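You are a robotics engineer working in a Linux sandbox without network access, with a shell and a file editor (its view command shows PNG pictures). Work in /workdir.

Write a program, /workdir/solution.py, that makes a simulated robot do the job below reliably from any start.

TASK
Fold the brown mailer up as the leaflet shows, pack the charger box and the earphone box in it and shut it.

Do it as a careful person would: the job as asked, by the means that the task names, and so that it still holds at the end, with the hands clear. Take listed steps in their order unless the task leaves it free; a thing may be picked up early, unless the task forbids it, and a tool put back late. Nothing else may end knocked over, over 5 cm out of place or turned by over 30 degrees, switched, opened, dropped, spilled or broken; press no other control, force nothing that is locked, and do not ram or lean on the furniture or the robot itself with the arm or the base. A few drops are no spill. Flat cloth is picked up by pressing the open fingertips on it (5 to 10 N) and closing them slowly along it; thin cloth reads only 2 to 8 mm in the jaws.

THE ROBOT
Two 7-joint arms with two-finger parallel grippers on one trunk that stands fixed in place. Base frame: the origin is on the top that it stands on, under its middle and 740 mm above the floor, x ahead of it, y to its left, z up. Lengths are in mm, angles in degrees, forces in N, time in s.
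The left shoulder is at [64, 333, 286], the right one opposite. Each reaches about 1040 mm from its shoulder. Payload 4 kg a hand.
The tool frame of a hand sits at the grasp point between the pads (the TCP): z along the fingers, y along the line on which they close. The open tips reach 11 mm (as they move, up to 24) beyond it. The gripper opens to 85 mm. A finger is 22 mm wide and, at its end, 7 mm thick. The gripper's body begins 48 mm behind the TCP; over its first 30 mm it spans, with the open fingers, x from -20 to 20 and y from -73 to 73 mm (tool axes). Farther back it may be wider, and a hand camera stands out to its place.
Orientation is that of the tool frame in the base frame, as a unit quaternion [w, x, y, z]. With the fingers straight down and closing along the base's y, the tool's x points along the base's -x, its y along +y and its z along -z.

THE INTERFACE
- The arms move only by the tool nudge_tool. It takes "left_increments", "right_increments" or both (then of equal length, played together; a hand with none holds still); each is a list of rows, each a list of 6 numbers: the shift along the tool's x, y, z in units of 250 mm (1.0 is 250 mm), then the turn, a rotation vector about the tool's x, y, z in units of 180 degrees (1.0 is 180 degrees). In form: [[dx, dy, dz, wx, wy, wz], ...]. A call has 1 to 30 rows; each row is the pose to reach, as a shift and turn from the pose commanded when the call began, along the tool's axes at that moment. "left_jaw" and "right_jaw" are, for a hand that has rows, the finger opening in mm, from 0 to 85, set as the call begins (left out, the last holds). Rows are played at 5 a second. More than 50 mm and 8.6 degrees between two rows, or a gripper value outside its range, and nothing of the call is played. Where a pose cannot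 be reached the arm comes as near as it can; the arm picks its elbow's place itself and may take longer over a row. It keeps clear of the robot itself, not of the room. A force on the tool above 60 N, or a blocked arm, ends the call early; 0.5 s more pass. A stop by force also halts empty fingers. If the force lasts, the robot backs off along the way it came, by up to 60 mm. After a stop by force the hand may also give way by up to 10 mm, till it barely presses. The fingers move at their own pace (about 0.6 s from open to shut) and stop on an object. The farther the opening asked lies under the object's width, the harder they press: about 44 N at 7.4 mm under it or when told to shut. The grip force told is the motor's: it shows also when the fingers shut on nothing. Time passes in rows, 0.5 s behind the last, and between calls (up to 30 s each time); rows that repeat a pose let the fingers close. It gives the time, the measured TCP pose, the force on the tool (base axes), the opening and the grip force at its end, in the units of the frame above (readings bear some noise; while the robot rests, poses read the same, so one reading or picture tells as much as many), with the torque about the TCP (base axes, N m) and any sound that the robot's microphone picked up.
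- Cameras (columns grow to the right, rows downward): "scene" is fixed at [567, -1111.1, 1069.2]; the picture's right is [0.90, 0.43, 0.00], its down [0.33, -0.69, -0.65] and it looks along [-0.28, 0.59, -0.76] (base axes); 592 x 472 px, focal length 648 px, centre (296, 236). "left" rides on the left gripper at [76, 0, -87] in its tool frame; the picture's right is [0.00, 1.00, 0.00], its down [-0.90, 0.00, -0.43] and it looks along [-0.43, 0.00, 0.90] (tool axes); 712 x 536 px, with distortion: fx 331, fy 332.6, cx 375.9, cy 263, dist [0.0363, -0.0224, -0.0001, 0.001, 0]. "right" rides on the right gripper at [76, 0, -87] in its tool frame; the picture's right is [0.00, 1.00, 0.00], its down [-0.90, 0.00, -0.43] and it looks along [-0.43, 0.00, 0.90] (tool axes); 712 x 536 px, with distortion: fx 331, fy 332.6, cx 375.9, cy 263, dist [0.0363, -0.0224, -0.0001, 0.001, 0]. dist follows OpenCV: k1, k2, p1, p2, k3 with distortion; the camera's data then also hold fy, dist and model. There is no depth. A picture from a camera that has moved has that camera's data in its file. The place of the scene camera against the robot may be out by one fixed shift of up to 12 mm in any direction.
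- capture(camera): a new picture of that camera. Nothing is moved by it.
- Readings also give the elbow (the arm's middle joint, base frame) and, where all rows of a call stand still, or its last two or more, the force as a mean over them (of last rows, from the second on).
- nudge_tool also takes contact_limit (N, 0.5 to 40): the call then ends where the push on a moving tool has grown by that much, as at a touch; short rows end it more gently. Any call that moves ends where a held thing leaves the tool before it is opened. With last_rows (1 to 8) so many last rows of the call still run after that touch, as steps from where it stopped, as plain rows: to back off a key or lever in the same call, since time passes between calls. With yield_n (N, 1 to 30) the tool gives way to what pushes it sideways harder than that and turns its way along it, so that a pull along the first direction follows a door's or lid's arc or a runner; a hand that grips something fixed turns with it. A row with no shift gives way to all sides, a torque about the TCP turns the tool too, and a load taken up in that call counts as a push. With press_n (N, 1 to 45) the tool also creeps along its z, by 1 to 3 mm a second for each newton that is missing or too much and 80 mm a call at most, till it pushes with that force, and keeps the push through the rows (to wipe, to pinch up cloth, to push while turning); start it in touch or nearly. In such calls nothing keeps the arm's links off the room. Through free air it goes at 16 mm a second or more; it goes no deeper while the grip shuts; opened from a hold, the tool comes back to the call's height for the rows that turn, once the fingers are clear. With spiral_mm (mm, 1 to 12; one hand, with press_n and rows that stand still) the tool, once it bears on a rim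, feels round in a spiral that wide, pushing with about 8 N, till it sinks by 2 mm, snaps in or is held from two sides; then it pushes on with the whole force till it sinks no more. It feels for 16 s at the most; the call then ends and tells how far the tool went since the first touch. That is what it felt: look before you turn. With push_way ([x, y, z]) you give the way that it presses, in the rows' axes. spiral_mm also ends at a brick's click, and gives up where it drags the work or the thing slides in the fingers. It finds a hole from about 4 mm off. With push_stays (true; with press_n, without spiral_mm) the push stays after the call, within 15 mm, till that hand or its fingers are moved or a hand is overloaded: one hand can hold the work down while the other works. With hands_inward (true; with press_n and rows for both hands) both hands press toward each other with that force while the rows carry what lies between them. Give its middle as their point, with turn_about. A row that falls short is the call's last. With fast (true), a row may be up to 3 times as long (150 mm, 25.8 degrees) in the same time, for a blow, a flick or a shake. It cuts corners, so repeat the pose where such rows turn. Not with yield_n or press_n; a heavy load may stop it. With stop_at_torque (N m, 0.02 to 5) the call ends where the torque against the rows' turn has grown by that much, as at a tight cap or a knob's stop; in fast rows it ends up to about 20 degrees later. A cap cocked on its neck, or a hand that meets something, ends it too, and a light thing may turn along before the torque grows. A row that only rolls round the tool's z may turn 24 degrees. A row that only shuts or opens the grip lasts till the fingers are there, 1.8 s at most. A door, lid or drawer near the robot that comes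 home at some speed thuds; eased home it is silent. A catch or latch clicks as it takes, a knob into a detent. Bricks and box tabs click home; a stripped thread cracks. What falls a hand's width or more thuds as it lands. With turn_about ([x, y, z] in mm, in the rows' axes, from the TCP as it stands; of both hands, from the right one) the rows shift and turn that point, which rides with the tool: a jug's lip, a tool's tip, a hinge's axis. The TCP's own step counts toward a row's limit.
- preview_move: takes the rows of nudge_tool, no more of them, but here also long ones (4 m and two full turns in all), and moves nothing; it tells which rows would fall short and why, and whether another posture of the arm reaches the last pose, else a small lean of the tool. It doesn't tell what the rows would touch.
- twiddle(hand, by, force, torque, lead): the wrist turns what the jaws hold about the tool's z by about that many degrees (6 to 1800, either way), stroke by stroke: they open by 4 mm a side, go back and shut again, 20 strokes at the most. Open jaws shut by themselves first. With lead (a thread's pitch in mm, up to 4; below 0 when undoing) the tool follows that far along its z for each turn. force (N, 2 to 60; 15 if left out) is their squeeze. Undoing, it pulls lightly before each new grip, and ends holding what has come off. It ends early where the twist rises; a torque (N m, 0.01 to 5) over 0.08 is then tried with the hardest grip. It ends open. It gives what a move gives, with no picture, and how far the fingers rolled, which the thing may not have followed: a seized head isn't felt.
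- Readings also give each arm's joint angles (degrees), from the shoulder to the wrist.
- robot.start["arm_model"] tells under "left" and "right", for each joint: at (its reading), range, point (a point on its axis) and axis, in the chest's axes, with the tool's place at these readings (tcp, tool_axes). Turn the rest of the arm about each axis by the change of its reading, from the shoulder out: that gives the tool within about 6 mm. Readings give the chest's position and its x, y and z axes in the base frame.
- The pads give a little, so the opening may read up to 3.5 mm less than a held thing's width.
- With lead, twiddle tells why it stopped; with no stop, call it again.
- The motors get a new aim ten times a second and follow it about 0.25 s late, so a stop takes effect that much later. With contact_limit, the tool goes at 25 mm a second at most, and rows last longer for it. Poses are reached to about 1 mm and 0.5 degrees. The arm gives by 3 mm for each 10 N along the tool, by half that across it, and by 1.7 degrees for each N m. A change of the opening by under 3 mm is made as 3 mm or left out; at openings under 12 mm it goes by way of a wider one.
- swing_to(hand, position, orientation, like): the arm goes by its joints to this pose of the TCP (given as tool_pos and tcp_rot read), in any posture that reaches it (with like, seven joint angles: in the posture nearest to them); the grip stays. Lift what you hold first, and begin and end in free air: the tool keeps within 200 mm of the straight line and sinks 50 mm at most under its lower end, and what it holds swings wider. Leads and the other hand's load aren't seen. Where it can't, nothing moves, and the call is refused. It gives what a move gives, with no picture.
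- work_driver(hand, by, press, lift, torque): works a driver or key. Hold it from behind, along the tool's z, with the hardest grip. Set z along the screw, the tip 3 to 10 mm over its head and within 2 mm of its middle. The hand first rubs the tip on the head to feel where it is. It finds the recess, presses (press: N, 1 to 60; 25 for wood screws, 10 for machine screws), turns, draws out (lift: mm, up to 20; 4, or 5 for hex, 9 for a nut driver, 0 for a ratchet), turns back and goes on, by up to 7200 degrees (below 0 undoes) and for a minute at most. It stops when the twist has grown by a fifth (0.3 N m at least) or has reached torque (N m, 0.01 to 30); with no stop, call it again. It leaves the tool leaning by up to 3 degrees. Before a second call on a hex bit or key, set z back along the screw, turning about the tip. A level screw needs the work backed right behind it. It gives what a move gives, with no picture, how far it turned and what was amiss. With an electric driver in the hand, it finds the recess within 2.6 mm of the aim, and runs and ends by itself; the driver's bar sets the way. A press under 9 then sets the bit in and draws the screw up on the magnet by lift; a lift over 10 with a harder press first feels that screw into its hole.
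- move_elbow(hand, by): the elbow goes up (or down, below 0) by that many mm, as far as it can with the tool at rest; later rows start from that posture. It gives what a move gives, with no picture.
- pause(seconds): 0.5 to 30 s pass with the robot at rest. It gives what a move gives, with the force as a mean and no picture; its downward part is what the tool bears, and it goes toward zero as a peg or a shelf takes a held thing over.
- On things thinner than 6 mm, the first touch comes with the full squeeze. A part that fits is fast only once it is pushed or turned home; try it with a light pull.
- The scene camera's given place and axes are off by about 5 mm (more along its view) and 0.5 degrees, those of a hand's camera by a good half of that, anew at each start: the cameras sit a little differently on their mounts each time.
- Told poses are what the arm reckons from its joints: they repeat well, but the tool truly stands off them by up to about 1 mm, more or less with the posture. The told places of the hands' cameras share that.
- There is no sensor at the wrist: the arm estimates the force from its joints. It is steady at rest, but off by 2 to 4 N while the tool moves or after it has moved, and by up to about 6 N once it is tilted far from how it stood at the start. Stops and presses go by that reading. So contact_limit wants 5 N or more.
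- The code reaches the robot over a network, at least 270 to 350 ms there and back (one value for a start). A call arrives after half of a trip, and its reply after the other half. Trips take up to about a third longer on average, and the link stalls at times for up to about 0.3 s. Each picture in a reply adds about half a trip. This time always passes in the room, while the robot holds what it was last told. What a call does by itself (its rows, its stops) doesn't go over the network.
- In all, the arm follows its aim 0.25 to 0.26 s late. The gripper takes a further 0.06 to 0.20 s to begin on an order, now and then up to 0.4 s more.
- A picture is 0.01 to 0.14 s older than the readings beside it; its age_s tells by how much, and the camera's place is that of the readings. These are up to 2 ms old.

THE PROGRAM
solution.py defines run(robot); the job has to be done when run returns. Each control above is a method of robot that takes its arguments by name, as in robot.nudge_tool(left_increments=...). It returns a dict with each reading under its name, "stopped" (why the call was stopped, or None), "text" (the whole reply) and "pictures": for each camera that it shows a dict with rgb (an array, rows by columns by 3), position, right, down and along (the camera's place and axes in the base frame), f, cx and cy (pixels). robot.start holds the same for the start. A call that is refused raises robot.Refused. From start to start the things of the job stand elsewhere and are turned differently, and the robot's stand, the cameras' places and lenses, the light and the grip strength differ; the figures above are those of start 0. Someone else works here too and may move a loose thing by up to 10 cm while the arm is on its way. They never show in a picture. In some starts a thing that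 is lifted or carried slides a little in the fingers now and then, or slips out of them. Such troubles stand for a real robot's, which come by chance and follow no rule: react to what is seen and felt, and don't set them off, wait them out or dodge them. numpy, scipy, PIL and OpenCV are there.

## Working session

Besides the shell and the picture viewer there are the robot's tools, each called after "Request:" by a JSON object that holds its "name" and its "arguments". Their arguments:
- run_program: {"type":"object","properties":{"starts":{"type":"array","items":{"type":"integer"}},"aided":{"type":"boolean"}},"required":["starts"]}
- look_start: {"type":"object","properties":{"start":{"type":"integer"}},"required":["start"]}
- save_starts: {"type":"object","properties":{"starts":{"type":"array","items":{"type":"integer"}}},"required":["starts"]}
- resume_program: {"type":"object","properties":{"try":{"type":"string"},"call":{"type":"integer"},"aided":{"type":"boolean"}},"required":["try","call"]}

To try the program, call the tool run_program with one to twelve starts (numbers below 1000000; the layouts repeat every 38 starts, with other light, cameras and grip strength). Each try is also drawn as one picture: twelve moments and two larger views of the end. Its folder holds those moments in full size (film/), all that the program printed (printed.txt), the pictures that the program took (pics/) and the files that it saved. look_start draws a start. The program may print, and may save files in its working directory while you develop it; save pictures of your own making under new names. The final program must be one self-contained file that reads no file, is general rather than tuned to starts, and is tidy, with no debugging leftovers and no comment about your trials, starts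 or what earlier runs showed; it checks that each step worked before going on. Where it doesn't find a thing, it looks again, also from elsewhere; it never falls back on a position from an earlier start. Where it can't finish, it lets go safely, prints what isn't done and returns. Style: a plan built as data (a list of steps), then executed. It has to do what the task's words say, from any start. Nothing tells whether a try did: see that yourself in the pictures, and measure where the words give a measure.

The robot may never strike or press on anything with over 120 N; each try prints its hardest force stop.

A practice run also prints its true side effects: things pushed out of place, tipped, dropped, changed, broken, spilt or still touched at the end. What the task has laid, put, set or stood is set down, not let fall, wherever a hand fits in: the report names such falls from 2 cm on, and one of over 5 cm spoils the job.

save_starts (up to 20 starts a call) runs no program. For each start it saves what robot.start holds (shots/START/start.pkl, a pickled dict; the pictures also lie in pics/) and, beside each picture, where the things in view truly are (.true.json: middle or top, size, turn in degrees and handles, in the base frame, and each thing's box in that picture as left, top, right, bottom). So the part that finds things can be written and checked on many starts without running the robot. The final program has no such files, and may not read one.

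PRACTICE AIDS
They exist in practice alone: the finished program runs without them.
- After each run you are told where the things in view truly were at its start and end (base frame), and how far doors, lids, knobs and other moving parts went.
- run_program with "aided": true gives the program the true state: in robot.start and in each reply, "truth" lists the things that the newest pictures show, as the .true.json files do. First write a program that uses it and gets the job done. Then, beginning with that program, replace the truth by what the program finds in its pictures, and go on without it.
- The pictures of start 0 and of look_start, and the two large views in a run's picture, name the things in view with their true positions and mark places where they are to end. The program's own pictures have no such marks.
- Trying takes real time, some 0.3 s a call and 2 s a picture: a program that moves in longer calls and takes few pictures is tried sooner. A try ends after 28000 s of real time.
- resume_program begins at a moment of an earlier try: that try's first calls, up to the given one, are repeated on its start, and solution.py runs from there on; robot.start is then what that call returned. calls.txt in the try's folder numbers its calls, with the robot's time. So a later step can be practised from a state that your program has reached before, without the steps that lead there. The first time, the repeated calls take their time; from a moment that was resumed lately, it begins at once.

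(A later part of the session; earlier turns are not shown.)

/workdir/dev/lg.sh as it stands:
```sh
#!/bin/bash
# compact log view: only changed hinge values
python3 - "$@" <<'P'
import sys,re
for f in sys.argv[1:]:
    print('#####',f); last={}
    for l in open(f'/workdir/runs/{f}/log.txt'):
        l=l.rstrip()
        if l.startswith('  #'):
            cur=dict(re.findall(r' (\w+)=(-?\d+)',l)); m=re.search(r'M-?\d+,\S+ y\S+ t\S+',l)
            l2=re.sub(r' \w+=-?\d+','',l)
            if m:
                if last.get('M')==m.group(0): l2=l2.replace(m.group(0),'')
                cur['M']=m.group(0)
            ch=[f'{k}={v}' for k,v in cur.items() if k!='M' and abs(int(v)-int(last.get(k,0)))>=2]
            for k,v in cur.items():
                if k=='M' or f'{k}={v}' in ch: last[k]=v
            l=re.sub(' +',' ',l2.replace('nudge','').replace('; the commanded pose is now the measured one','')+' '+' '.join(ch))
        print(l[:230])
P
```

```bash
cd /workdir; ls; wc -l src/*.py; ls runs | tail -15; dev/lg.sh 049_start132 | cut -c1-220 | head -60
```

```text
__pycache__
dev
pics
runs
shots
solution.py
src
start0
   362 src/p1_robot.py
   155 src/p2_world.py
   503 src/p3_steps.py
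   394 src/p4_planner.py
   500 src/p5_vision.py
   616 src/p6_job.py
  2530 total
044_start94
045_start78
046_start78
047_start78
048_start81
049_start116
049_start118
049_start119
049_start120
049_start124
049_start126
049_start127
049_start132
049_start143
049_start146
##### 049_start132
 #1 5s L20 g85.2R20 g85.2 l[2 -1 0] r[0 -3 0] M299,-380,2 y-68 t0 
 #2 9s L18 g85.2R18 g85.2 l[2 -1 0] r[-1 -4 2] 
   SWING left [  10.7   -4.     0.    86.7  168.3  -97.1 -101.7] -> [ -82.1  -25.6  -72.3   83.4  155.1 -103.5  -84.3] [ 0.3 -0.2 -0.2] 19.8 None
 #4 22s move_ l[0 0 2] r[0 -3 2] left hand out of reach, approached as far as the arm can: row 1 
 #8 27s L14 g85.2R14 g85.2 l[2 0 0] r[-1 0 3] 
 #9 29s move_ l[4 -1 0] r[-1 0 3] left hand out of reach, approached as far as the arm can: row 1 
 #13 38s L21 g85.2 l[3 1 1] r[-1 0 3] 
 #14 39s L1 g85.2 l[3 2 0] r[-1 0 3] lag[-0.8 1. -0.8] 
 #15 41s move_ l[3 0 0] r[-1 0 3] left hand out of reach, approached as far as the arm can: row 1 
   view left [ 252.1 -253.8  239.9 -149.9  -21.2   21.2   85. ]
 #17 46s L17 g85.2 l[4 0 1] r[-1 0 3] left hand out of reach, approached as far as the arm can: row 15 (row 15: the arm would meet the robot's body; short by 1.0 mm and 9.0 degrees) 
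 #18 47s L4 g85.2 l[4 0 1] r[-1 0 3] left hand out of reach, approached as far as the arm can: row 1 (row 1: the arm would meet the robot's body; short by 1.0 mm and 5.0 degrees) 
 #19 48s L4 g85.2 l[4 0 1] r[-1 0 3] left hand out of reach, approached as far as the arm can: row 1 (row 1: the arm would meet the robot's body; short by 1.0 mm and 5.0 degrees) 
 #20 49s L4 g85.2 l[4 0 1] r[-1 0 3] left hand out of reach, approached as far as the arm can: row 1 (row 1: the arm would meet the robot's body; short by 1.0 mm and 5.0 degrees) 
 #21 50s L4 g85.2 l[4 0 1] r[-1 0 3] left hand out of reach, approached as far as the arm can: row 1 (row 1: the arm would meet the robot's body; short by 1.0 mm and 5.0 degrees) 
END {'mailer': array([ 299., -380.,  -68.]), 'folds': {'floor': 0.0, 'front wall': 0.0, 'back wall': -0.0, 'lid': -0.0, 'flap': -0.0, 'left front ear': -0.0, 'left back ear': 0.0, 'left wing': 0.0, 'left outer wall': -0.
```

```bash
cd /workdir; cat src/p1_robot.py
```

```text
"""Fold the brown mailer, pack the charger box and the earphone box, and shut it.

Lengths are in mm and angles in degrees.  A hand's pose is seven numbers: the place of the
closed fingertips (x, y, z), the heading of the tool's x axis, the lean of the tool's body
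away from the vertical (toward x, toward y) and the opening of the jaws.
"""
import itertools
import re
from contextlib import suppress
from dataclasses import dataclass, field, replace

import cv2
import numpy as np
from scipy.optimize import least_squares
from scipy.sparse import coo_matrix
from scipy.sparse.csgraph import dijkstra
from scipy.spatial import ConvexHull
from scipy.spatial.transform import Rotation

# ---------------------------------------------------------------- geometry

X, Y, Z, YAW, LEAN_X, LEAN_Y, JAW = range(7)
UP = np.array([0.0, 0.0, 1.0])


def sin(angle):
    return np.sin(np.radians(angle))


def cos(angle):
    return np.cos(np.radians(angle))


def heading(x, y):
    return np.degrees(np.arctan2(y, x))


def wrap(angle):
    return (angle + 180.0) % 360.0 - 180.0


def norm(vectors):
    return np.sqrt(np.einsum("...i,...i", vectors, vectors))


def stack(*parts):
    return np.stack(np.broadcast_arrays(*parts), -1).astype(float)


def turned(xy, angle):
    c, s = cos(angle), sin(angle)
    return stack(c * xy[..., 0] - s * xy[..., 1], s * xy[..., 0] + c * xy[..., 1])


def to_base(place, points):
    """Points given in the frame of a place on the table (x, y, heading), in the base frame."""
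    xy = turned(points, place[..., 2]) + place[..., :2]
    return stack(xy[..., 0], xy[..., 1], points[..., 2])


def to_local(place, points):
    xy = turned(points[..., :2] - place[..., :2], -place[..., 2])
    return stack(xy[..., 0], xy[..., 1], points[..., 2])


def pose(x, y, z, yaw, lean=0.0, toward=0.0, jaw=0.0):
    return stack(x, y, z, yaw, lean * cos(toward), lean * sin(toward), jaw)


def placed(place, poses):
    """Hand poses given in the frame of a place, in the base frame."""
    tip = to_base(place, poses[..., :3])
    lean = turned(poses[..., LEAN_X:JAW], place[..., 2])
    return stack(tip[..., 0], tip[..., 1], tip[..., 2], poses[..., YAW] + place[..., 2],
                 lean[..., 0], lean[..., 1], poses[..., JAW])


def shifted(poses, x=0.0, y=0.0, z=0.0):
    return poses + np.array([x, y, z, 0, 0, 0, 0])


def with_jaw(poses, jaw):
    poses = poses.copy()
    poses[..., JAW] = jaw
    return poses


def hand_axes(poses):
    """The tool's x axis, its side and its way from the fingertips to the wrist, as rows."""
    lean = np.hypot(poses[..., LEAN_X], poses[..., LEAN_Y])
    toward = heading(poses[..., LEAN_X], poses[..., LEAN_Y])
    up = stack(sin(lean) * cos(toward), sin(lean) * sin(toward), cos(lean))
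    ahead = stack(cos(toward) * cos(lean), sin(toward) * cos(lean), -sin(lean))
    aside = stack(-sin(toward), cos(toward), 0.0)
    c, s = cos(poses[..., YAW] - toward)[..., None], sin(poses[..., YAW] - toward)[..., None]
    return np.stack([c * ahead + s * aside, c * aside - s * ahead, up], -2)


def tool_frame(hand_pose):
    """The TCP and the rotation matrix of the tool frame."""
    x, side, up = hand_axes(hand_pose)
    return hand_pose[:3] + TIP * up, np.stack([x, -side, -up], 1)


def pose_of(tcp, quaternion, jaw):
    matrix = Rotation.from_quat(np.roll(quaternion, -1)).as_matrix()
    up = -matrix[:, 2]
    lean, toward = np.degrees(np.arccos(min(up[2], 1.0))), heading(up[0], up[1])
    unturned = hand_axes(pose(0, 0, 0, 0, lean, toward))
    yaw = heading(matrix[:, 0] @ unturned[0], matrix[:, 0] @ unturned[1])
    return pose(*(np.asarray(tcp) - TIP * up), yaw, lean, toward, jaw)


def box_gap(points, low, high):
    """Signed distance from points to an axis-aligned box."""
    out = np.maximum(low - points, points - high)
    return norm(np.maximum(out, 0.0)) + np.minimum(out.max(-1), 0.0)


def rod_gap(points, start, end):
    along = end - start
    share = np.clip((points - start) @ along / (along @ along), 0.0, 1.0)
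    return norm(points - start - share[..., None] * along)


# ---------------------------------------------------------------- the robot's body

HANDS = ("left", "right")
OTHER = {"left": "right", "right": "left"}
SIGN = {"left": 1.0, "right": -1.0}
SHOULDER = {hand: np.array([60.0, 330.0 * SIGN[hand], 286.0]) for hand in HANDS}
UPPER_ARM, FOREARM, HAND_LENGTH = 421.0, 314.0, 335.0
TIP = 24.0                                  # from the TCP to the closed fingertips

# Balls that cover a hand: x, side, height, radius, sideways shift for each mm of opening.
HAND_BALLS = np.array(
    [(0, s * y, h, r, s * k) for s in (1, -1) for y, h, r, k in (
        (1, 13, 13, 0.53), (4, 34, 14, 0.5), (22, 60, 18, 0.3), (41, 86, 20, 0.1),
        (22, 108, 24, 0.05))]
    + [(80, 0, 122, 23, 0), (52, 0, 140, 18, 0), (58, 22, 175, 25, 0), (58, -22, 175, 25, 0),
       (-42, 0, 124, 22, 0), (0, 0, 148, 42, 0), (0, 0, 192, 42, 0), (0, 0, 238, 42, 0),
       (0, 0, 286, 45, 0), (0, 0, 335, 50, 0)], float)
FOREARM_SHARES = np.array([0.25, 0.5, 0.75, 1.0])
UPPER_ARM_SHARES = np.array([0.2, 0.4, 0.6, 0.8])
RADII = np.r_[HAND_BALLS[:, 3], 46, 46, 48, 58, 50, 50, 50, 50]
IN_HAND = len(HAND_BALLS)
ELBOW = IN_HAND + len(FOREARM_SHARES) - 1

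# Rods that cover what stands still: start, end, radius.
STAND = [(np.array(a, float), np.array(b, float), r) for a, b, r in (
    ((60, 330, 0), (60, 330, 290), 52), ((60, -330, 0), (60, -330, 290), 52),
    ((0, 0, 0), (0, 0, 50), 48), ((-70, 0, 95), (42, 0, 95), 32),
    ((-10, 0, 90), (-125, 0, 620), 24), ((-90, 0, 680), (-60, 0, 690), 80))]


def hand_balls(poses, axes=None):
    axes = hand_axes(poses) if axes is None else axes
    spread = HAND_BALLS[:, 1] + HAND_BALLS[:, 4] * poses[..., JAW, None]
    return poses[..., None, :3] + stack(HAND_BALLS[:, 0], spread, HAND_BALLS[:, 2]) @ axes


def posture(hand, poses):
    """With the elbow up: the arm's balls, its room to the joints' limits, its last joint."""
    axes = hand_axes(poses)
    up = axes[..., 2, :]
    wrist = poses[..., :3] + HAND_LENGTH * up
    span = wrist - SHOULDER[hand]
    length = norm(span)
    way = heading(span[..., 0], span[..., 1])
    out = np.hypot(span[..., 0], span[..., 1])
    bend = (UPPER_ARM ** 2 + length ** 2 - FOREARM ** 2) / (2 * UPPER_ARM * length)
    rise = heading(out, span[..., 2]) + np.degrees(np.arccos(np.clip(bend, -1, 1)))
    elbow = SHOULDER[hand] + UPPER_ARM * stack(cos(rise) * cos(way), cos(rise) * sin(way),
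                                               sin(rise))
    forearm = (wrist - elbow) / norm(wrist - elbow)[..., None]
    across = stack(-sin(way), cos(way), 0.0)
    tilt = -(up * forearm).sum(-1)
    joint6 = np.degrees(np.arccos(np.clip(tilt, -1, 1)))
    joint5 = heading(-(up * np.cross(across, forearm)).sum(-1), -(up * across).sum(-1))
    joint7 = heading((axes[..., 0, :] * forearm).sum(-1), (axes[..., 1, :] * forearm).sum(-1))
    room = np.min([length - 250, 728 - length, out - 110, 2 * (114 - joint6), 3 * (joint6 - 6),
                   115 - np.abs(joint5), 1.5 * (170 - np.abs(joint7)), 3 * (150 - np.abs(way))], 0)
    balls = np.concatenate([
        hand_balls(poses, axes),
        wrist[..., None, :] + FOREARM_SHARES[:, None] * (elbow - wrist)[..., None, :],
        elbow[..., None, :] + UPPER_ARM_SHARES[:, None] * (SHOULDER[hand] - elbow)[..., None, :]],
        -2)
    return balls, room, joint7


def stand_gap(balls):
    """The gap from an arm's hand and forearm to the arms' bases and the mast."""
    moving = slice(0, IN_HAND + len(FOREARM_SHARES))
    return np.min([(rod_gap(balls[..., moving, :], a, b) - RADII[moving]).min(-1) - r
                   for a, b, r in STAND], 0)


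def mutual_gap(one, other):
    square = ((one ** 2).sum(-1)[..., :, None] + (other ** 2).sum(-1)[..., None, :]
              - 2 * one @ np.swapaxes(other, -1, -2))
    gaps = np.sqrt(np.maximum(square, 0.0))
    return (gaps - RADII[:one.shape[-2], None] - RADII[:other.shape[-2]]).min((-1, -2))


def way_from_base(hand, poses):
    wrist = poses[..., :3] + HAND_LENGTH * hand_axes(poses)[..., 2, :] - SHOULDER[hand]
    return heading(wrist[..., 0], wrist[..., 1])


def unwound(hand, hand_pose, twist=None):
    """The same pose, its heading counted so that the wrist's dead angle is never crossed."""
    hand_pose = hand_pose.copy()
    twist = posture(hand, hand_pose)[2] if twist is None else twist
    near = way_from_base(hand, hand_pose) - twist
    hand_pose[YAW] = near + wrap(hand_pose[YAW] - near)
    return hand_pose


ROW_STEP, ROW_TURN = 44.0, 7.3              # the most that one row may shift and turn


def steps_between(start, end, step, turn):
    change = end - start
    return int(np.ceil(max(norm(change[:3]) / step, norm(change[LEAN_X:JAW]) / turn,
                           norm(change[YAW:JAW]) / turn, 1e-6)))


def dense(keys, step=ROW_STEP, turn=ROW_TURN):
    """Poses along straight lines through the keys, without the first key."""
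    path = []
    for start, end in zip(keys, keys[1:]):
        count = steps_between(start, end, step, turn)
        path += [start + (end - start) * (k + 1) / count for k in range(count)]


class Halt(Exception):
    """The step at hand can't go on."""


class Arms:
    """Plays hand poses on the robot and keeps track of what each hand was last told."""

    def __init__(self, robot):
        self.robot = robot
        self.reading = robot.start
        self.told = {hand: self.measured(hand) for hand in HANDS}
        for hand in HANDS:
            self.told[hand][JAW] = min(self.told[hand][JAW], 85.0)

    def measured(self, hand):
        found = pose_of(self.reading[hand + "_tool_pos"], self.reading[hand + "_tcp_rot"],
                        self.gap(hand))
        return unwound(hand, found, SIGN[hand] * self.reading[hand + "_joint angles"][6])

    def gap(self, hand):
        return self.reading[hand + "_finger_gap"]

    def force(self, hand):
        return np.array(self.reading[hand + "_contact_force"])

    def lag(self, hand):
        """How far the fingertips are kept from where they were told to be."""
        return (self.told[hand] - self.measured(hand))[:3]

    def settle(self, hand):
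        """In free air, count from where the hand truly is."""
        self.told[hand][:JAW] = self.measured(hand)[:JAW]

    def take(self, reply):
        self.reading = reply

    def rows(self, hand, path):
        tcp, matrix = tool_frame(self.told[hand])
        frames = [tool_frame(p) for p in path]
        return [np.r_[(p - tcp) @ matrix / 250,
                      Rotation.from_matrix(matrix.T @ m).as_rotvec() / np.pi].tolist()
                for p, m in frames]

    def play(self, paths, excuses=4, **options):
        """Play dense paths, one a hand.  Returns why they were stopped, or None.

        Excused are a row that falls a little short and parted fingers that part from the card.
        """
        count = max(len(path) for path in paths.values())
        paths = {hand: path[np.minimum(np.arange(count), len(path) - 1)]
                 for hand, path in paths.items()}
        start = 0
        while start < count:
            end = min(start + 30, count)
            for hand, path in paths.items():
                same = ((path[start:end, JAW] == path[start, JAW])
                        & (np.abs(path[start:end, YAW] - path[start, YAW]) < 140))
                end = start + (len(same) if same.all() else int(same.argmin()))
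            call = dict(options)
            for hand, path in paths.items():
                call[hand + "_increments"] = self.rows(hand, path[start:end])
                if path[start, JAW] != self.told[hand][JAW]:
                    call[hand + "_jaw"] = float(path[start, JAW])
            self.take(self.robot.nudge_tool(**call))
            stopped = self.reading["stopped"]
            short = re.search(r"(\w+) hand out of reach[^:]*: row (\d+)", self.reading["text"])
            for hand, path in paths.items():
                self.told[hand] = path[end - 1].copy()
                if stopped or short:
                    self.settle(hand)
            if "force" in (stopped or ""):
                for hand in HANDS:
                    self.settle(hand)
            brushed = re.search(r"row (\d+) \((\w+) hand\): the held thing left", stopped or "")
            if brushed and self.told[brushed[2]][JAW] > 0 and excuses:
                return self.play_on(paths, start + int(brushed[1]) - 1, excuses, options)
            if stopped:
                return stopped
            if short:
                row = start + int(short[2])
                missed = max(norm((self.told[hand] - path[row - 1])[:3]) for hand, path in paths.items())
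                if missed > 12 or row < count and not excuses:
                    return f"the {short[1]} hand couldn't reach that far"
                return self.play_on(paths, row, excuses, options) if row < count else None
            start = end
        return None

    def play_on(self, paths, row, excuses, options):
        rest = {hand: self.path(hand, path[row:]) for hand, path in paths.items()}
        return self.play(rest, excuses - 1, **options)

    def path(self, hand, keys, step=ROW_STEP, turn=ROW_TURN):
        """A dense path from the hand's pose through the keys; the jaws change at once."""
        path, last = [], self.told[hand]
        for key in np.reshape(keys, (-1, 7)):
            key = unwound(hand, key)
            path.append(with_jaw(dense([last, key], step, turn), key[JAW]))
            last = key
        return np.concatenate(path)

    def move(self, hand, keys, step=ROW_STEP, turn=ROW_TURN, **options):
        return self.play({hand: self.path(hand, keys, step, turn)}, **options)

    def push(self, hand, keys, way, force, **options):
        """Go through the keys while pushing that way with that force."""
        way = tool_frame(self.told[hand])[1].T @ way
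        stopped = self.move(hand, keys, press_n=force, push_way=way.tolist(), **options)
        self.settle(hand)
        return stopped

    def raise_elbow(self, hand):
        """Keep the arm in the posture that the plans count on."""
        joints = np.array(self.reading[hand + "_joint angles"])
        if abs(joints[2]) > 35 and abs(joints[1]) < 18:
            # With the upper arm upright, the first joint takes over what the third has turned.
            joints[:3] = joints[0] - joints[2], joints[1] * cos(joints[2]), 0
            with suppress(self.robot.Refused):
                self.take(self.robot.swing_to(
                    hand=hand, position=self.reading[hand + "_tool_pos"],
                    orientation=self.reading[hand + "_tcp_rot"], like=joints.tolist()))
        if norm(posture(hand, self.told[hand])[0][ELBOW] - self.reading[hand + "_elbow"]) > 70:
            self.take(self.robot.move_elbow(hand=hand, by=200))
        self.settle(hand)

    def wait(self, seconds):
        self.take(self.robot.pause(seconds=seconds))
```

```bash
cd /workdir; cat src/p6_job.py
```

```text
# ---------------------------------------------------------------- doing the job

SHOVE_FORCE = 16.0
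MOST_LAG = 28.0             # an arm that is held farther from its aim counts as blocked
ASIDE = {hand: posture(hand, pose(150, 700 * SIGN[hand], 300, 0))[0] for hand in HANDS}


class Hands:
    """Moves the hands about the scene and holds the mailer."""

    def __init__(self, robot):
        self.arms, self.scene = Arms(robot), Scene()
        self.held = None    # the hand that holds the mailer, and its pose in the mailer's frame
        self.anchor = None  # where that hand took hold

    def holds(self, hand):
        return self.held is not None and self.held[0] == hand

    def body(self, hand):
        return posture(hand, self.arms.told[hand])[0]

    def route(self, hand, goal, load=None):
        return plan_route(self.scene, hand, self.arms.told[hand], goal, self.body(OTHER[hand]), load)

    def follow(self, hand, route):
        """Play a route; a long swing round the arm's base is made in parts."""
        swing = np.abs(way_from_base(hand, route) - way_from_base(hand, self.arms.told[hand]))
        parts = swing // (swing.max() / (swing.max() // 65 + 1) + 1)
        for part in np.split(route, np.flatnonzero(np.diff(parts)) + 1):
            stopped = self.arms.play({hand: part})
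            if not stopped:
                self.arms.raise_elbow(hand)
            if stopped or norm((self.arms.told[hand] - part[-1])[:3]) > 10:
                raise Halt(f"the {hand} hand didn't get through: {stopped or 'it fell short'}")

    def make_room(self, hand, poses, always=False):
        """Take this hand out of the way of those poses of the other hand."""
        other = posture(OTHER[hand], np.reshape(poses, (-1, 7)))[0]
        if not always and mutual_gap(other, self.body(hand)).min() > 45:
            return
        rests = rest_poses(self.scene, hand, self.arms.told[hand])
        balls, room, _ = self.scene.reach(hand, rests)
        apart = mutual_gap(balls[:, None], other).min(-1)
        merit = (3 * np.minimum(room, 30) + 6 * np.minimum(apart, 35) + np.minimum(apart, 200 if always else 90)
                 - 0.1 * norm((rests - self.arms.told[hand])[:, :4]))
        for index in [k for k in np.argsort(-merit) if room[k] > 5][:5]:
            route = self.route(hand, rests[index])
            if route is not None:
                return self.follow(hand, route)

    def travel(self, hand, goal, load=None):
        """Go through free air; the other hand makes room if it is free to."""
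        other, route, gap = OTHER[hand], None, 0
        if not self.holds(other):
            route = plan_route(self.scene, hand, self.arms.told[hand], goal, ASIDE[other], load)
            wanted = np.reshape(goal if route is None else route, (-1, 7))
            self.make_room(other, wanted)
            gap = mutual_gap(posture(hand, wanted)[0], self.body(other)).min()
        if route is None or gap < 40:
            detour = self.route(hand, goal, load)
            route = route if detour is None and gap > ARMS_APART else detour
        if route is None:
            raise Halt(f"there is no clear way for the {hand} hand")
        self.follow(hand, route)

    def at(self, poses):
        return placed(self.scene.mailer, poses)

    def way_in(self, hold):
        """The poses that lead down to a hold; a pinch comes over its panel's edge."""
        if backs(hold):
            return np.array([drawn_back(shifted(hold, y=14), 70), shifted(hold, y=14), hold])
        if not pinches(hold):
            return np.array([drawn_back(hold, 80), drawn_back(hold, 8)])
        name = "front wall" if hold[Y] < 0 else "flap"
        out, z = underside(self.scene.folds[name], 58)
        out *= np.sign(hold[Y])
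        edge = shifted(drawn_back(hold, max(z - 8 - hold[Z], 1)), y=out)
        return np.array([drawn_back(edge, 42), edge, hold])

    def press(self, hand, force, touch=None):
        """Bear down from the pose of first touch till the force is there.  Returns the force."""
        touch = self.arms.told[hand] if touch is None else touch
        free, depth = self.arms.force(hand), force / 4
        for _ in range(6):
            stopped = self.arms.move(hand, pressing(hand, touch, depth), 3)
            borne, slack = (self.arms.force(hand) - free)[2], MOST_LAG - norm(self.arms.lag(hand))
            if stopped:
                depth -= 3
            elif borne > 0.87 * force or slack < 3 or depth > force + 8:
                break
            else:
                depth += min(depth * (force / max(borne, 1) - 1), force / 4, slack)
        return borne

    def take_hold(self, hand, hold):
        if self.holds(hand) and norm(self.held[1] - hold) < 1:
            return
        self.let_go()
        way = self.at(self.way_in(hold))
        self.make_room(OTHER[hand], way)
        self.travel(hand, way[0])
        self.held, self.anchor = (hand, hold), unwound(hand, self.at(hold))
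        self.arms.move(hand, way[1:], 15)
        if backs(hold):
            good = True
        elif pinches(hold):
            self.arms.move(hand, with_jaw(way[-1], 0))
            good = 0.5 < self.arms.gap(hand) < 8
        else:
            good = self.press(hand, HOLD_FORCE, self.at(hold)) > HOLD_FORCE / 2
        if not good:
            raise Halt(f"the {hand} hand didn't get hold of the mailer")

    def let_go(self):
        if self.held is None:
            return
        (hand, hold), self.held = self.held, None
        here = self.arms.told[hand]
        if pinches(hold):
            self.arms.move(hand, with_jaw(here, hold[JAW]))
        self.arms.move(hand, self.by_anchor(hold, self.way_in(hold)[::-1]), 20)

    def by_anchor(self, hold, poses):
        """Poses in the mailer's frame, counted from where that hold was taken."""
        return self.at(poses) + self.anchor - self.at(hold)

    def drag(self, hand, grip, places):
        self.take_hold(hand, grip)
        path = with_jaw(placed(places, grip), 0)
        self.make_room(OTHER[hand], path, self.arms.told[OTHER[hand]][Z] < 280)
        stopped = self.arms.move(hand, path)
        self.anchor = with_jaw(self.arms.told[hand], grip[JAW])
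        turn = self.anchor[YAW] - grip[YAW]
        self.scene.mailer = np.r_[self.anchor[:2] - turned(grip, turn), turn]
        if stopped:
            raise Halt(f"the mailer didn't come along: {stopped}")

    def shove(self, stroke):
        """Press on the flat blank and slide; it follows about half the way.  Returns the hand."""
        starts = self.at(SHOVERS)
        paths = np.array([shifted(starts, *(share * stroke[:2])) for share in np.linspace(0, 1, 5)])
        rooms = np.array([np.minimum(self.scene.reach(hand, paths)[1].min(0), 70) for hand in HANDS])
        index, choice = np.unravel_index((rooms - norm(starts[:, LEAN_X:JAW])).argmax(), rooms.shape)
        hand, start = HANDS[index], starts[choice]
        self.let_go()
        self.make_room(OTHER[hand], paths[:, choice])
        self.travel(hand, shifted(start, z=60))
        self.arms.move(hand, shifted(start, z=6), 15)
        self.press(hand, SHOVE_FORCE, start)
        self.arms.move(hand, shifted(self.arms.told[hand], *stroke[:2]), 10)
        self.arms.move(hand, shifted(self.arms.told[hand], z=100), 25)
        self.scene.mailer = self.scene.mailer + stroke / 2
        return hand

    def lift_edge(self, hand, stroke):
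        """Bear on a panel's edge, lift it and draw off.  Returns what went wrong, or None."""
        keys, toward = self.at(stroke.keys), self.scene.mailer[2] + stroke.toward
        way = stack(cos(toward), sin(toward), 0)
        stopped = self.arms.push(hand, keys, way, stroke.bears)
        beyond = (self.arms.told[hand] - keys[-1])[:3] @ way
        log('   edge beyond %.1f' % beyond, self.arms.told[hand][:3] - keys[-1][:3])
        self.arms.move(hand, shifted(self.arms.told[hand], *(-(30 + beyond) * way)), 10)
        self.arms.settle(hand)
        return stopped or ("the card's edge slipped off the fingers" if beyond > 18 else None)

    def make_up(self, hand, keys):
        """Push on along the last stretch till the hand is truly at its end."""
        way = (keys[-1] - keys[-2])[:3] / norm((keys[-1] - keys[-2])[:3])
        holder, hold = self.held
        for _ in range(3):
            given = (self.arms.measured(holder) - self.anchor) * (hold[JAW] <= GRIP_OPENING)
            short = (keys[-1] + given - self.arms.measured(hand))[:3] @ way
            log('   short %.1f' % short)
            if short < 0.7 or self.arms.move(hand, shifted(self.arms.told[hand], *(short * way)), 8):
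                break

    def strike(self, hand, strokes):
        tilt = 0.0
        for stroke in strokes:
            if stroke.unless and self.scene.folds[stroke.unless[0]] > stroke.unless[1]:
                continue
            if stroke.tilt != tilt:
                tilt, (holder, hold) = stroke.tilt, self.held
                self.arms.move(holder, with_jaw(self.by_anchor(hold, tilted(hold, tilt)), 0), 4, 2)
            if stroke.bears:
                trouble = self.lift_edge(hand, stroke)
            else:
                trouble = self.arms.move(hand, self.at(stroke.keys), stroke.step)
            if trouble:
                self.arms.move(hand, drawn_back(self.arms.told[hand], 60), 15)
                raise Halt(trouble)
            if stroke.exact:
                self.make_up(hand, self.at(stroke.keys))
            if stroke.presses:
                self.press(hand, stroke.presses)
            if stroke.dwell:
                self.arms.wait(stroke.dwell)


# The left hand's poses for a first look round, clear of whatever the room may hold.
SURVEY = [pose(330, 170, 400, -90, jaw=85), pose(360, 170, 470, 0, 25, 180, 85),
          pose(320, 170, 440, 0, 20, 0, 85), pose(300, 200, 470, 90, jaw=85)]
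SOUND = 0.45                # a fit of the mailer is trusted once this share of its edges is found


class Watch(Hands):
    """Finds the things and keeps the scene up to date."""

    def __init__(self, robot):
        super().__init__(robot)
        self.eyes = Eyes(self.arms)

    def look(self, *cameras):
        return self.eyes.developed(self.eyes.capture(*cameras), self.scene)

    def free_hand(self, point):
        return min(HANDS, key=lambda hand: 9999 * self.holds(hand) + norm(SHOULDER[hand][:2] - point[:2]))

    def view_from(self, hand, targets, unlike=()):
        """Take a hand to where its camera sees these groups of points.  Returns its pose."""
        start = self.arms.told[hand]
        for goal in plan_views(self.scene, hand, start, self.body(OTHER[hand]), targets, unlike)[:5]:
            if norm(goal - start) < 1:
                break
            route = self.route(hand, goal)
            if route is not None:
                self.follow(hand, route)
                break
        return self.arms.told[hand].copy()

    def card_marks(self, names=PANELS):
        shapes = outlines(self.scene.folds)
        points = np.concatenate([along_sides(shapes[name], 14)[0] for name in names])
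        return to_base(self.scene.mailer, points[::len(points) // 70 + 1])

    def look_round(self):
        """Find the table, the leaflet and the blank from high up.  Returns the views."""
        arms, scene, eyes = self.arms, self.scene, self.eyes
        views = eyes.views_of(arms.robot.start)
        for count, stance in enumerate(SURVEY):
            arms.play({hand: arms.path(hand, [
                with_jaw(shifted(arms.told[hand], z=max(330 - arms.told[hand][Z], 0)), 85),
                stance * [1, SIGN[hand], 1, SIGN[hand], 1, 1, 1]]) for hand in HANDS})
            for hand in HANDS:
                arms.raise_elbow(hand)
            views += eyes.capture(*CAMERAS)
            if count:
                eyes.balance(views)
                table = find_table(eyes.developed(views, scene))
                if table is not None:
                    scene.table, scene.leaflet = find_leaflet(views, table)
                if scene.leaflet is not None:
                    scene.mailer = find_card(eyes.developed(views, scene), FLAT, (250, 0), 620,
                                             np.arange(0, 360, 5.0))
                if scene.mailer is not None:
                    return views
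        raise Halt("the table, the leaflet and the flat mailer weren't all found")

    def survey(self):
        """Find everything, and learn from close views of the blank how the cameras sit."""
        scene, views = self.scene, self.look_round()
        for hand in sorted(HANDS, key=lambda hand: SIGN[hand] * scene.mailer[1]):
            first = self.view_from(hand, [self.card_marks()])
            views += self.look(hand)
            self.view_from(hand, [self.card_marks()], [first])
            views += self.look(hand)
            if SIGN[hand] * scene.mailer[1] <= 0:
                self.make_room(hand, pose(*scene.mailer[:2], 150, 0), always=True)
        fit = align(views, MAILER, np.r_[scene.mailer, np.zeros(len(PANELS))],
                    np.r_[10, 10, 4, np.zeros(len(PANELS))], (14, 9, 6, 4, 3, 3), CAMERAS)
        scene.mailer = fit.state[:3]
        log('calibrated', scene.mailer, fit.doubt[:3], round(fit.share(), 2), self.eyes.flaws)
        for name in reversed(BOXES):
            if not self.spot_box(views, name, np.array([200, 0]), 800):
                self.seek_box(name, scene.mailer)

    def see_mailer(self, views, guesses=({},)):
        """Bring the mailer's place and folds up to date, if the fit is sound.  Returns the fit."""
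        scene = self.scene
        fit = read_card(views, scene.mailer, scene.folds, guesses)
        if len(fit.met) > 60 and fit.share() < 0.58:
            place = find_card(views, folds_of(fit), scene.mailer, 160,
                              scene.mailer[2] + np.arange(-50, 51, 5.0))
            if place is not None:
                fit = max(fit, read_card(views, place, scene.folds, guesses), key=Fit.score)
        if fit.share() > SOUND:
            scene.mailer, scene.folds = fit.state[:3], folds_of(fit)
        return fit

    def confirm(self, views, tolerance):
        """Make sure that the mailer still lies about where it was last seen."""
        expected = self.scene.mailer
        fit = self.see_mailer(views)
        if fit.score() < -10 or norm((self.scene.mailer - expected) * [1, 1, 2]) > tolerance:
            raise Halt("the mailer has been moved")

    def inspect(self, hand, names=(), guesses=({},)):
        """Look at those panels, from elsewhere if need be, till their folds are known."""
        views, stances = [], []
        for _ in range(3):
            targets = [self.card_marks(names or PANELS), self.card_marks()]
            stances.append(self.view_from(hand, targets, stances))
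            views += self.look(hand) if views else self.look("scene", hand)
            fit = self.see_mailer(views, guesses)
            if fit.share() > SOUND + 0.1 and fit.doubt[:2].max() < 1.2 and fit.lead > 8:
                return
        if fit.share() <= SOUND:
            raise Halt("the mailer wasn't found where it should be")

    def spot_box(self, views, name, centre, reach):
        """Look for a box on the table in these views.  Returns whether it was found."""
        scene = self.scene

        def allowed(places):
            spots = places * [1, 1, 0]
            return np.min([scene.inset(spots), scene.room_gap(spots) - 20]
                          + [scene.box_gap(spots, other) - 15 for other in scene.boxes if other != name]
                          + [box_gap(to_local(scene.mailer, spots), -TRAY, TRAY)], 0) > 0
        place = find_box(views, name, centre, reach, allowed)
        if place is not None:
            scene.boxes[name] = place
        return place is not None

    def spot_packed(self, views, name):
        """Look for a box in the tray in these views.  Returns whether it lies there."""
        place = find_packed(views, name, self.scene.mailer, self.scene.packed.values())
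        if place is not None:
            self.scene.packed[name] = place
        return place is not None

    def seek_box(self, name, near):
        """Look for a box all over the table, beginning near that place."""
        scene = self.scene
        scene.boxes.pop(name, None)
        spots = to_base(scene.table, lattice(TABLE - 140, (5, 3), 0))
        spots = spots[(scene.room_gap(spots) > 40) & (spots[:, 0] > -60) & (norm(spots) < 900)]
        for spot in [near * [1, 1, 0], *spots[np.argsort(norm(spots[:, :2] - near[:2]))]]:
            hand = self.free_hand(spot)
            self.view_from(hand, [spot + lattice((110, 110), (5, 5), 10)])
            views = self.look("scene", hand)
            hide_card(views, scene)
            if self.spot_box(views, name, spot, 340) or (
                    scene.folds["back wall"] > 60 and self.spot_packed(views, name)):
                return
        raise Halt(f"the {name} wasn't found")


ATTEMPTS = 5


class Job(Watch):
    """Carries out the steps, checks each and tries again where one has failed."""

    def __init__(self, robot):
        super().__init__(robot)
        self.costs = {}         # for each step, what each place of the grid would cost
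        self.carried = None     # the hand that carries a box, its name, the grip, where it lay

    def grip_box(self, hand, name, grip):
        """Take a box from the table and lift it."""
        scene, expected = self.scene, self.scene.boxes[name]
        self.travel(hand, shifted(placed(expected, grip), z=70))
        sought = not self.spot_box(self.look(hand), name, expected, 170)
        if sought:
            self.seek_box(name, expected)
        change = scene.boxes.get(name, expected + 99) - expected
        change[2] = wrap(2 * change[2]) / 2
        if norm(change) > 15:
            raise Halt(f"the {name} has been moved")
        down = placed(expected + change, grip)
        above = shifted(down, z=70)
        if sought:
            self.travel(hand, above)
        self.carried = hand, name, grip, expected + change
        del scene.boxes[name]
        stopped = self.arms.move(hand, [above, shifted(down, z=25), down], 12)
        if not stopped:
            self.arms.move(hand, with_jaw(down, 0))
        if stopped or not self.has_box():
            self.arms.move(hand, [with_jaw(self.arms.told[hand], BOX_OPENING), above], 20)
            raise Halt(f"the {hand} hand didn't get hold of the {name}")
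        self.arms.move(hand, with_jaw(above, 0), 15)

    def has_box(self):
        hand, name = self.carried[:2]
        return self.arms.told[hand][JAW] == 0 and abs(self.arms.gap(hand) - BOXES[name][1] + 1) < 4.5

    def carry(self, goal):
        """Take the box there and see how it sits in the fingers.  Returns the grip and views."""
        hand, name, grip, home = self.carried
        self.travel(hand, with_jaw(goal, 0), load_of(name, grip))
        if not self.has_box():
            raise Halt(f"the {hand} hand has lost the {name}")
        views, shape = self.look(hand), Held(name, self.arms.measured(hand))
        fit = max((align(views, shape, grip + [along, 0, 0, 0, lean, 0, 0], np.array([5, 1, 4, 1, 8, 1, 0]),
                         (9, 6, 4, 3, 2)) for along in (0, -10, 10) for lean in (0, -12, 12)),
                  key=Fit.score)
        log('   in hand', fit.state - grip, fit.doubt, round(fit.share(), 2))
        if fit.share() > 0.5:
            grip = np.where(np.abs(fit.state - grip) > 2.5 * fit.doubt + 0.5, fit.state, grip)
        self.carried = hand, name, grip, home
        axes, origin = shape.frame(grip)
        hide(views, lattice(BOXES[name][:2] / 2 - 6, (9, 5), 10) @ axes + origin, 14)
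        return grip, views

    def set_down(self, place):
        hand, name, grip, _ = self.carried
        grip, _ = self.carry(shifted(placed(place, grip * LEVEL), z=45))
        down = with_jaw(placed(place, grip * LEVEL), 0)
        if self.arms.move(hand, [shifted(down, z=12), down], 8) and not self.has_box():
            raise Halt(f"the {hand} hand has lost the {name}")
        self.arms.move(hand, with_jaw(self.arms.told[hand], BOX_OPENING))
        self.carried, self.scene.boxes[name] = None, place
        self.arms.move(hand, with_jaw(shifted(down, z=70), BOX_OPENING), 25)

    def can_carry(self, hand, name, taken, grip, goal):
        """Whether there is a way through the air to a box lying so, and with it to that pose."""
        others = replace(self.scene, boxes={k: v for k, v in self.scene.boxes.items() if k != name})
        up = unwound(hand, shifted(placed(taken, grip), z=70))
        legs = (self.arms.told[hand], up, None), (up, with_jaw(goal, 0), load_of(name, grip))
        return all(plan_route(others, hand, a, b, ASIDE[OTHER[hand]], load) is not None
                   for a, b, load in legs)

    def park(self, name, choices):
        """Move a box by the first of these choices for which there is a way through the air."""
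        self.let_go()
        for hand, grip, place in choices:
            over = shifted(placed(place, grip * LEVEL), z=45)
            if self.can_carry(hand, name, self.scene.boxes[name], grip, over):
                log('   parks', name, hand, grip, place)
                self.grip_box(hand, name, grip)
                return self.set_down(place)

    def clear(self, ground, steps):
        """Move the boxes that lie on that ground, or where they can't be taken for packing."""
        scene = self.scene
        for name in list(scene.boxes):
            ease = max(packing_room(scene, hand, name).max() for hand in HANDS)
            if scene.box_gap(ground, name).min() < 22 or ease < ENOUGH:
                needed = np.r_[ground, ground_needed(scene, steps, self.costs)]
                self.park(name, plan_parking(scene, name, needed))

    def cramped(self, step):
        return step.rooms(self.scene, self.scene.mailer[None])[0] < ENOUGH

    def make_ready(self, step, later):
        """Bring the mailer to where there is room for the step, and clear the ground for it."""
        scene, steps = self.scene, [step, *later]
        if handles(scene.folds) and self.cramped(step):
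            costs = self.costs[step.name]
            if isinstance(step, Pack):
                costs = costs + cost_of(step.rooms(scene, GRID))
            legs = plan_drag(scene, costs)
            self.clear(trail(scene.folds, np.concatenate([leg[2] for leg in legs])), steps)
            for hand, grip, places in legs:
                log('   drag', hand, grip, places[-1])
                self.drag(hand, grip, places)
                if scene.folds["front wall"] > 40:
                    self.see_mailer(self.look("scene", hand))
                else:
                    self.let_go()       # the flap pushes the blank off as it springs back
                    self.inspect(hand)
        for _ in range(0 if handles(scene.folds) else 4):
            stroke = plan_shove(scene, step)[1]
            if stroke.any():
                log('   shove', stroke)
                self.clear(trail(scene.folds, between(scene.mailer, scene.mailer + stroke)), steps)
                self.inspect(self.shove(stroke))
            if not stroke.any() or not self.cramped(step):
                break
        if isinstance(step, Fold):
            self.clear(footprint(step, scene.mailer) if handles(scene.folds)
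                       else ground_needed(scene, steps, self.costs), steps)

    def fold(self, step):
        scene = self.scene
        room, index, way, take = best_ways(scene, step, scene.mailer[None], self.held)[0]
        hand, strokes, hold = HANDS[int(index)], step.ways[int(way)], step.holds[int(take)]
        log(' room %.1f' % room, hand, 'hold', hold, 'way', strokes[1].keys[0])
        if room < -8:
            raise Halt("there is no room for the hands")
        step.awkward[int(way)] += 6         # should it come to another attempt, vary it
        step.awkward[:, int(take)] += 12
        self.take_hold(OTHER[hand], hold)
        self.travel(hand, self.at(strokes[0].keys[0]))
        self.confirm(self.look(*CAMERAS), 10)
        log(' work')
        self.strike(hand, strokes)
        scene.mailer = scene.mailer + np.r_[turned(np.array([0, -step.slides / 2]), scene.mailer[2]), 0]
        self.check(step, hand)

    def check(self, step, hand):
        """See how far the step's panels have got."""
        guesses = [{name: step.before[name] + share * (angle - step.before[name])
                    for name, angle in step.sets.items()} for share in (1, 0.75, 0.5, 0.25, 0)]
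        self.scene.folds = {**self.scene.folds, **step.sets}
        self.inspect(hand, list(step.goal), [*guesses, *step.mishaps])

    def choose_grip(self, step):
        """The hand and grip for packing a box.  If there is none, the box is brought nearer."""
        scene, name = self.scene, step.name
        in_tray = step.in_tray(scene, scene.mailer[None])[0]
        rooms = np.minimum(in_tray[:, None], [packing_room(scene, hand, name) for hand in HANDS])
        log(' room', rooms.ravel())
        for best in np.argsort(-rooms, None)[:5]:
            index, end, choice = np.unravel_index(best, rooms.shape)
            hand, grip, taken = HANDS[index], step.grips[choice], scene.boxes[name] + [0, 0, 180 * end]
            if rooms.flat[best] > -4 and self.can_carry(
                    hand, name, taken, grip, self.at(step.strokes(grip)[0].keys[0])):
                scene.boxes[name] = taken
                return hand, grip
        packer = HANDS[in_tray.max(-1).argmax()]
        self.park(name, plan_parking(scene, name, footprint(step, scene.mailer), packer))
        raise Halt(f"the {name} couldn't be taken where it lay")

    def pack(self, step):
        scene, name = self.scene, step.name
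        self.let_go()
        hand, meant = self.choose_grip(step)
        self.grip_box(hand, name, meant)
        grip, views = self.carry(self.at(step.strokes(meant)[0].keys[0]))
        if (np.abs(grip - meant) > [10, 9, 7, 9, 9, 9, 9]).any():
            raise Halt(f"the {name} has slid in the fingers")
        self.confirm(views + self.look("scene"), 25)
        log(' work')
        self.strike(hand, step.strokes(grip))
        self.carried = None
        self.view_from(hand, [to_base(scene.mailer, lattice((70, 40), (8, 5), 24)), self.card_marks()])
        views = self.look("scene", hand)
        self.see_mailer(views)
        hide_card(views, scene)
        if not self.spot_packed(views, name):
            self.seek_box(name, scene.mailer)

    def recover(self, step):
        """After a mishap: free the hands, and see again where everything is."""
        self.let_go()
        if self.carried and self.has_box():
            self.set_down(self.carried[3])
        if self.carried:
            (hand, name, *_), self.carried = self.carried, None
            self.seek_box(name, self.arms.told[hand][:3])
        hand = min(HANDS, key=lambda hand: norm(self.arms.told[hand][:2] - self.scene.mailer[:2]))
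        if isinstance(step, Fold):
            self.check(step, hand)
        else:
            self.inspect(hand)

    def reached(self, step, attempts):
        """Whether the step is done; after two attempts the least that will do is enough."""
        if isinstance(step, Pack):
            return step.name in self.scene.packed
        return all(self.scene.folds[name] >= (good if attempts < 2 else least)
                   for name, (least, good) in step.goal.items())

    def renewed(self, step):
        """The step, made again if a failed attempt has left its panels elsewhere."""
        if step.anew:
            folds = {**step.before, **{name: self.scene.folds[name] for name in step.sets}}
            if max(abs(folds[name] - step.before[name]) for name in step.sets) > 6:
                step = step.anew(folds)
                step.prepare(folds)
        return step

    def carry_out(self, step, later):
        attempts, trouble, reason = 0, None, "it didn't stay so"
        for _ in range(2 * ATTEMPTS):
            try:
                if trouble:
                    trouble = self.recover(step)
                else:
                    step = self.renewed(step) if attempts else step
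                    attempts += 1
                    self.make_ready(step, later)
                    (self.pack if isinstance(step, Pack) else self.fold)(step)
            except Halt as mishap:
                trouble = reason = mishap
                log('HALT', mishap)
            if not trouble and self.reached(step, attempts):
                return
            if not trouble and attempts == ATTEMPTS:
                break
        raise Halt(reason)

    def withdraw(self):
        """Let go of everything and take both hands up and away."""
        for action in (self.let_go, lambda: self.carried and self.has_box() and self.set_down(self.carried[3]),
                       *(lambda hand=hand: self.step_back(hand) for hand in HANDS)):
            try:
                action()
            except Halt as trouble:
                print(f"While withdrawing: {trouble}.")

    def step_back(self, hand):
        if self.scene.mailer is not None and self.arms.told[hand][Z] < 200:
            self.make_room(hand, pose(*self.scene.mailer[:2], 150, 0), always=True)


def run(robot):
    job, steps = Job(robot), None
    try:
        job.survey()
        steps = make_plan(job.scene)
        job.costs = outlook(replace(job.scene, boxes={}), steps)
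        while steps:
            log('==', steps[0].name)
            job.carry_out(steps[0], steps[1:])
            steps.pop(0)
        print("The mailer is folded, packed and shut.")
    except (Halt, robot.Refused) as trouble:
        print(f"Stopped: {trouble}.  Not done:",
              ", ".join(step.name for step in steps) if steps else "the whole job")
    job.withdraw()
```

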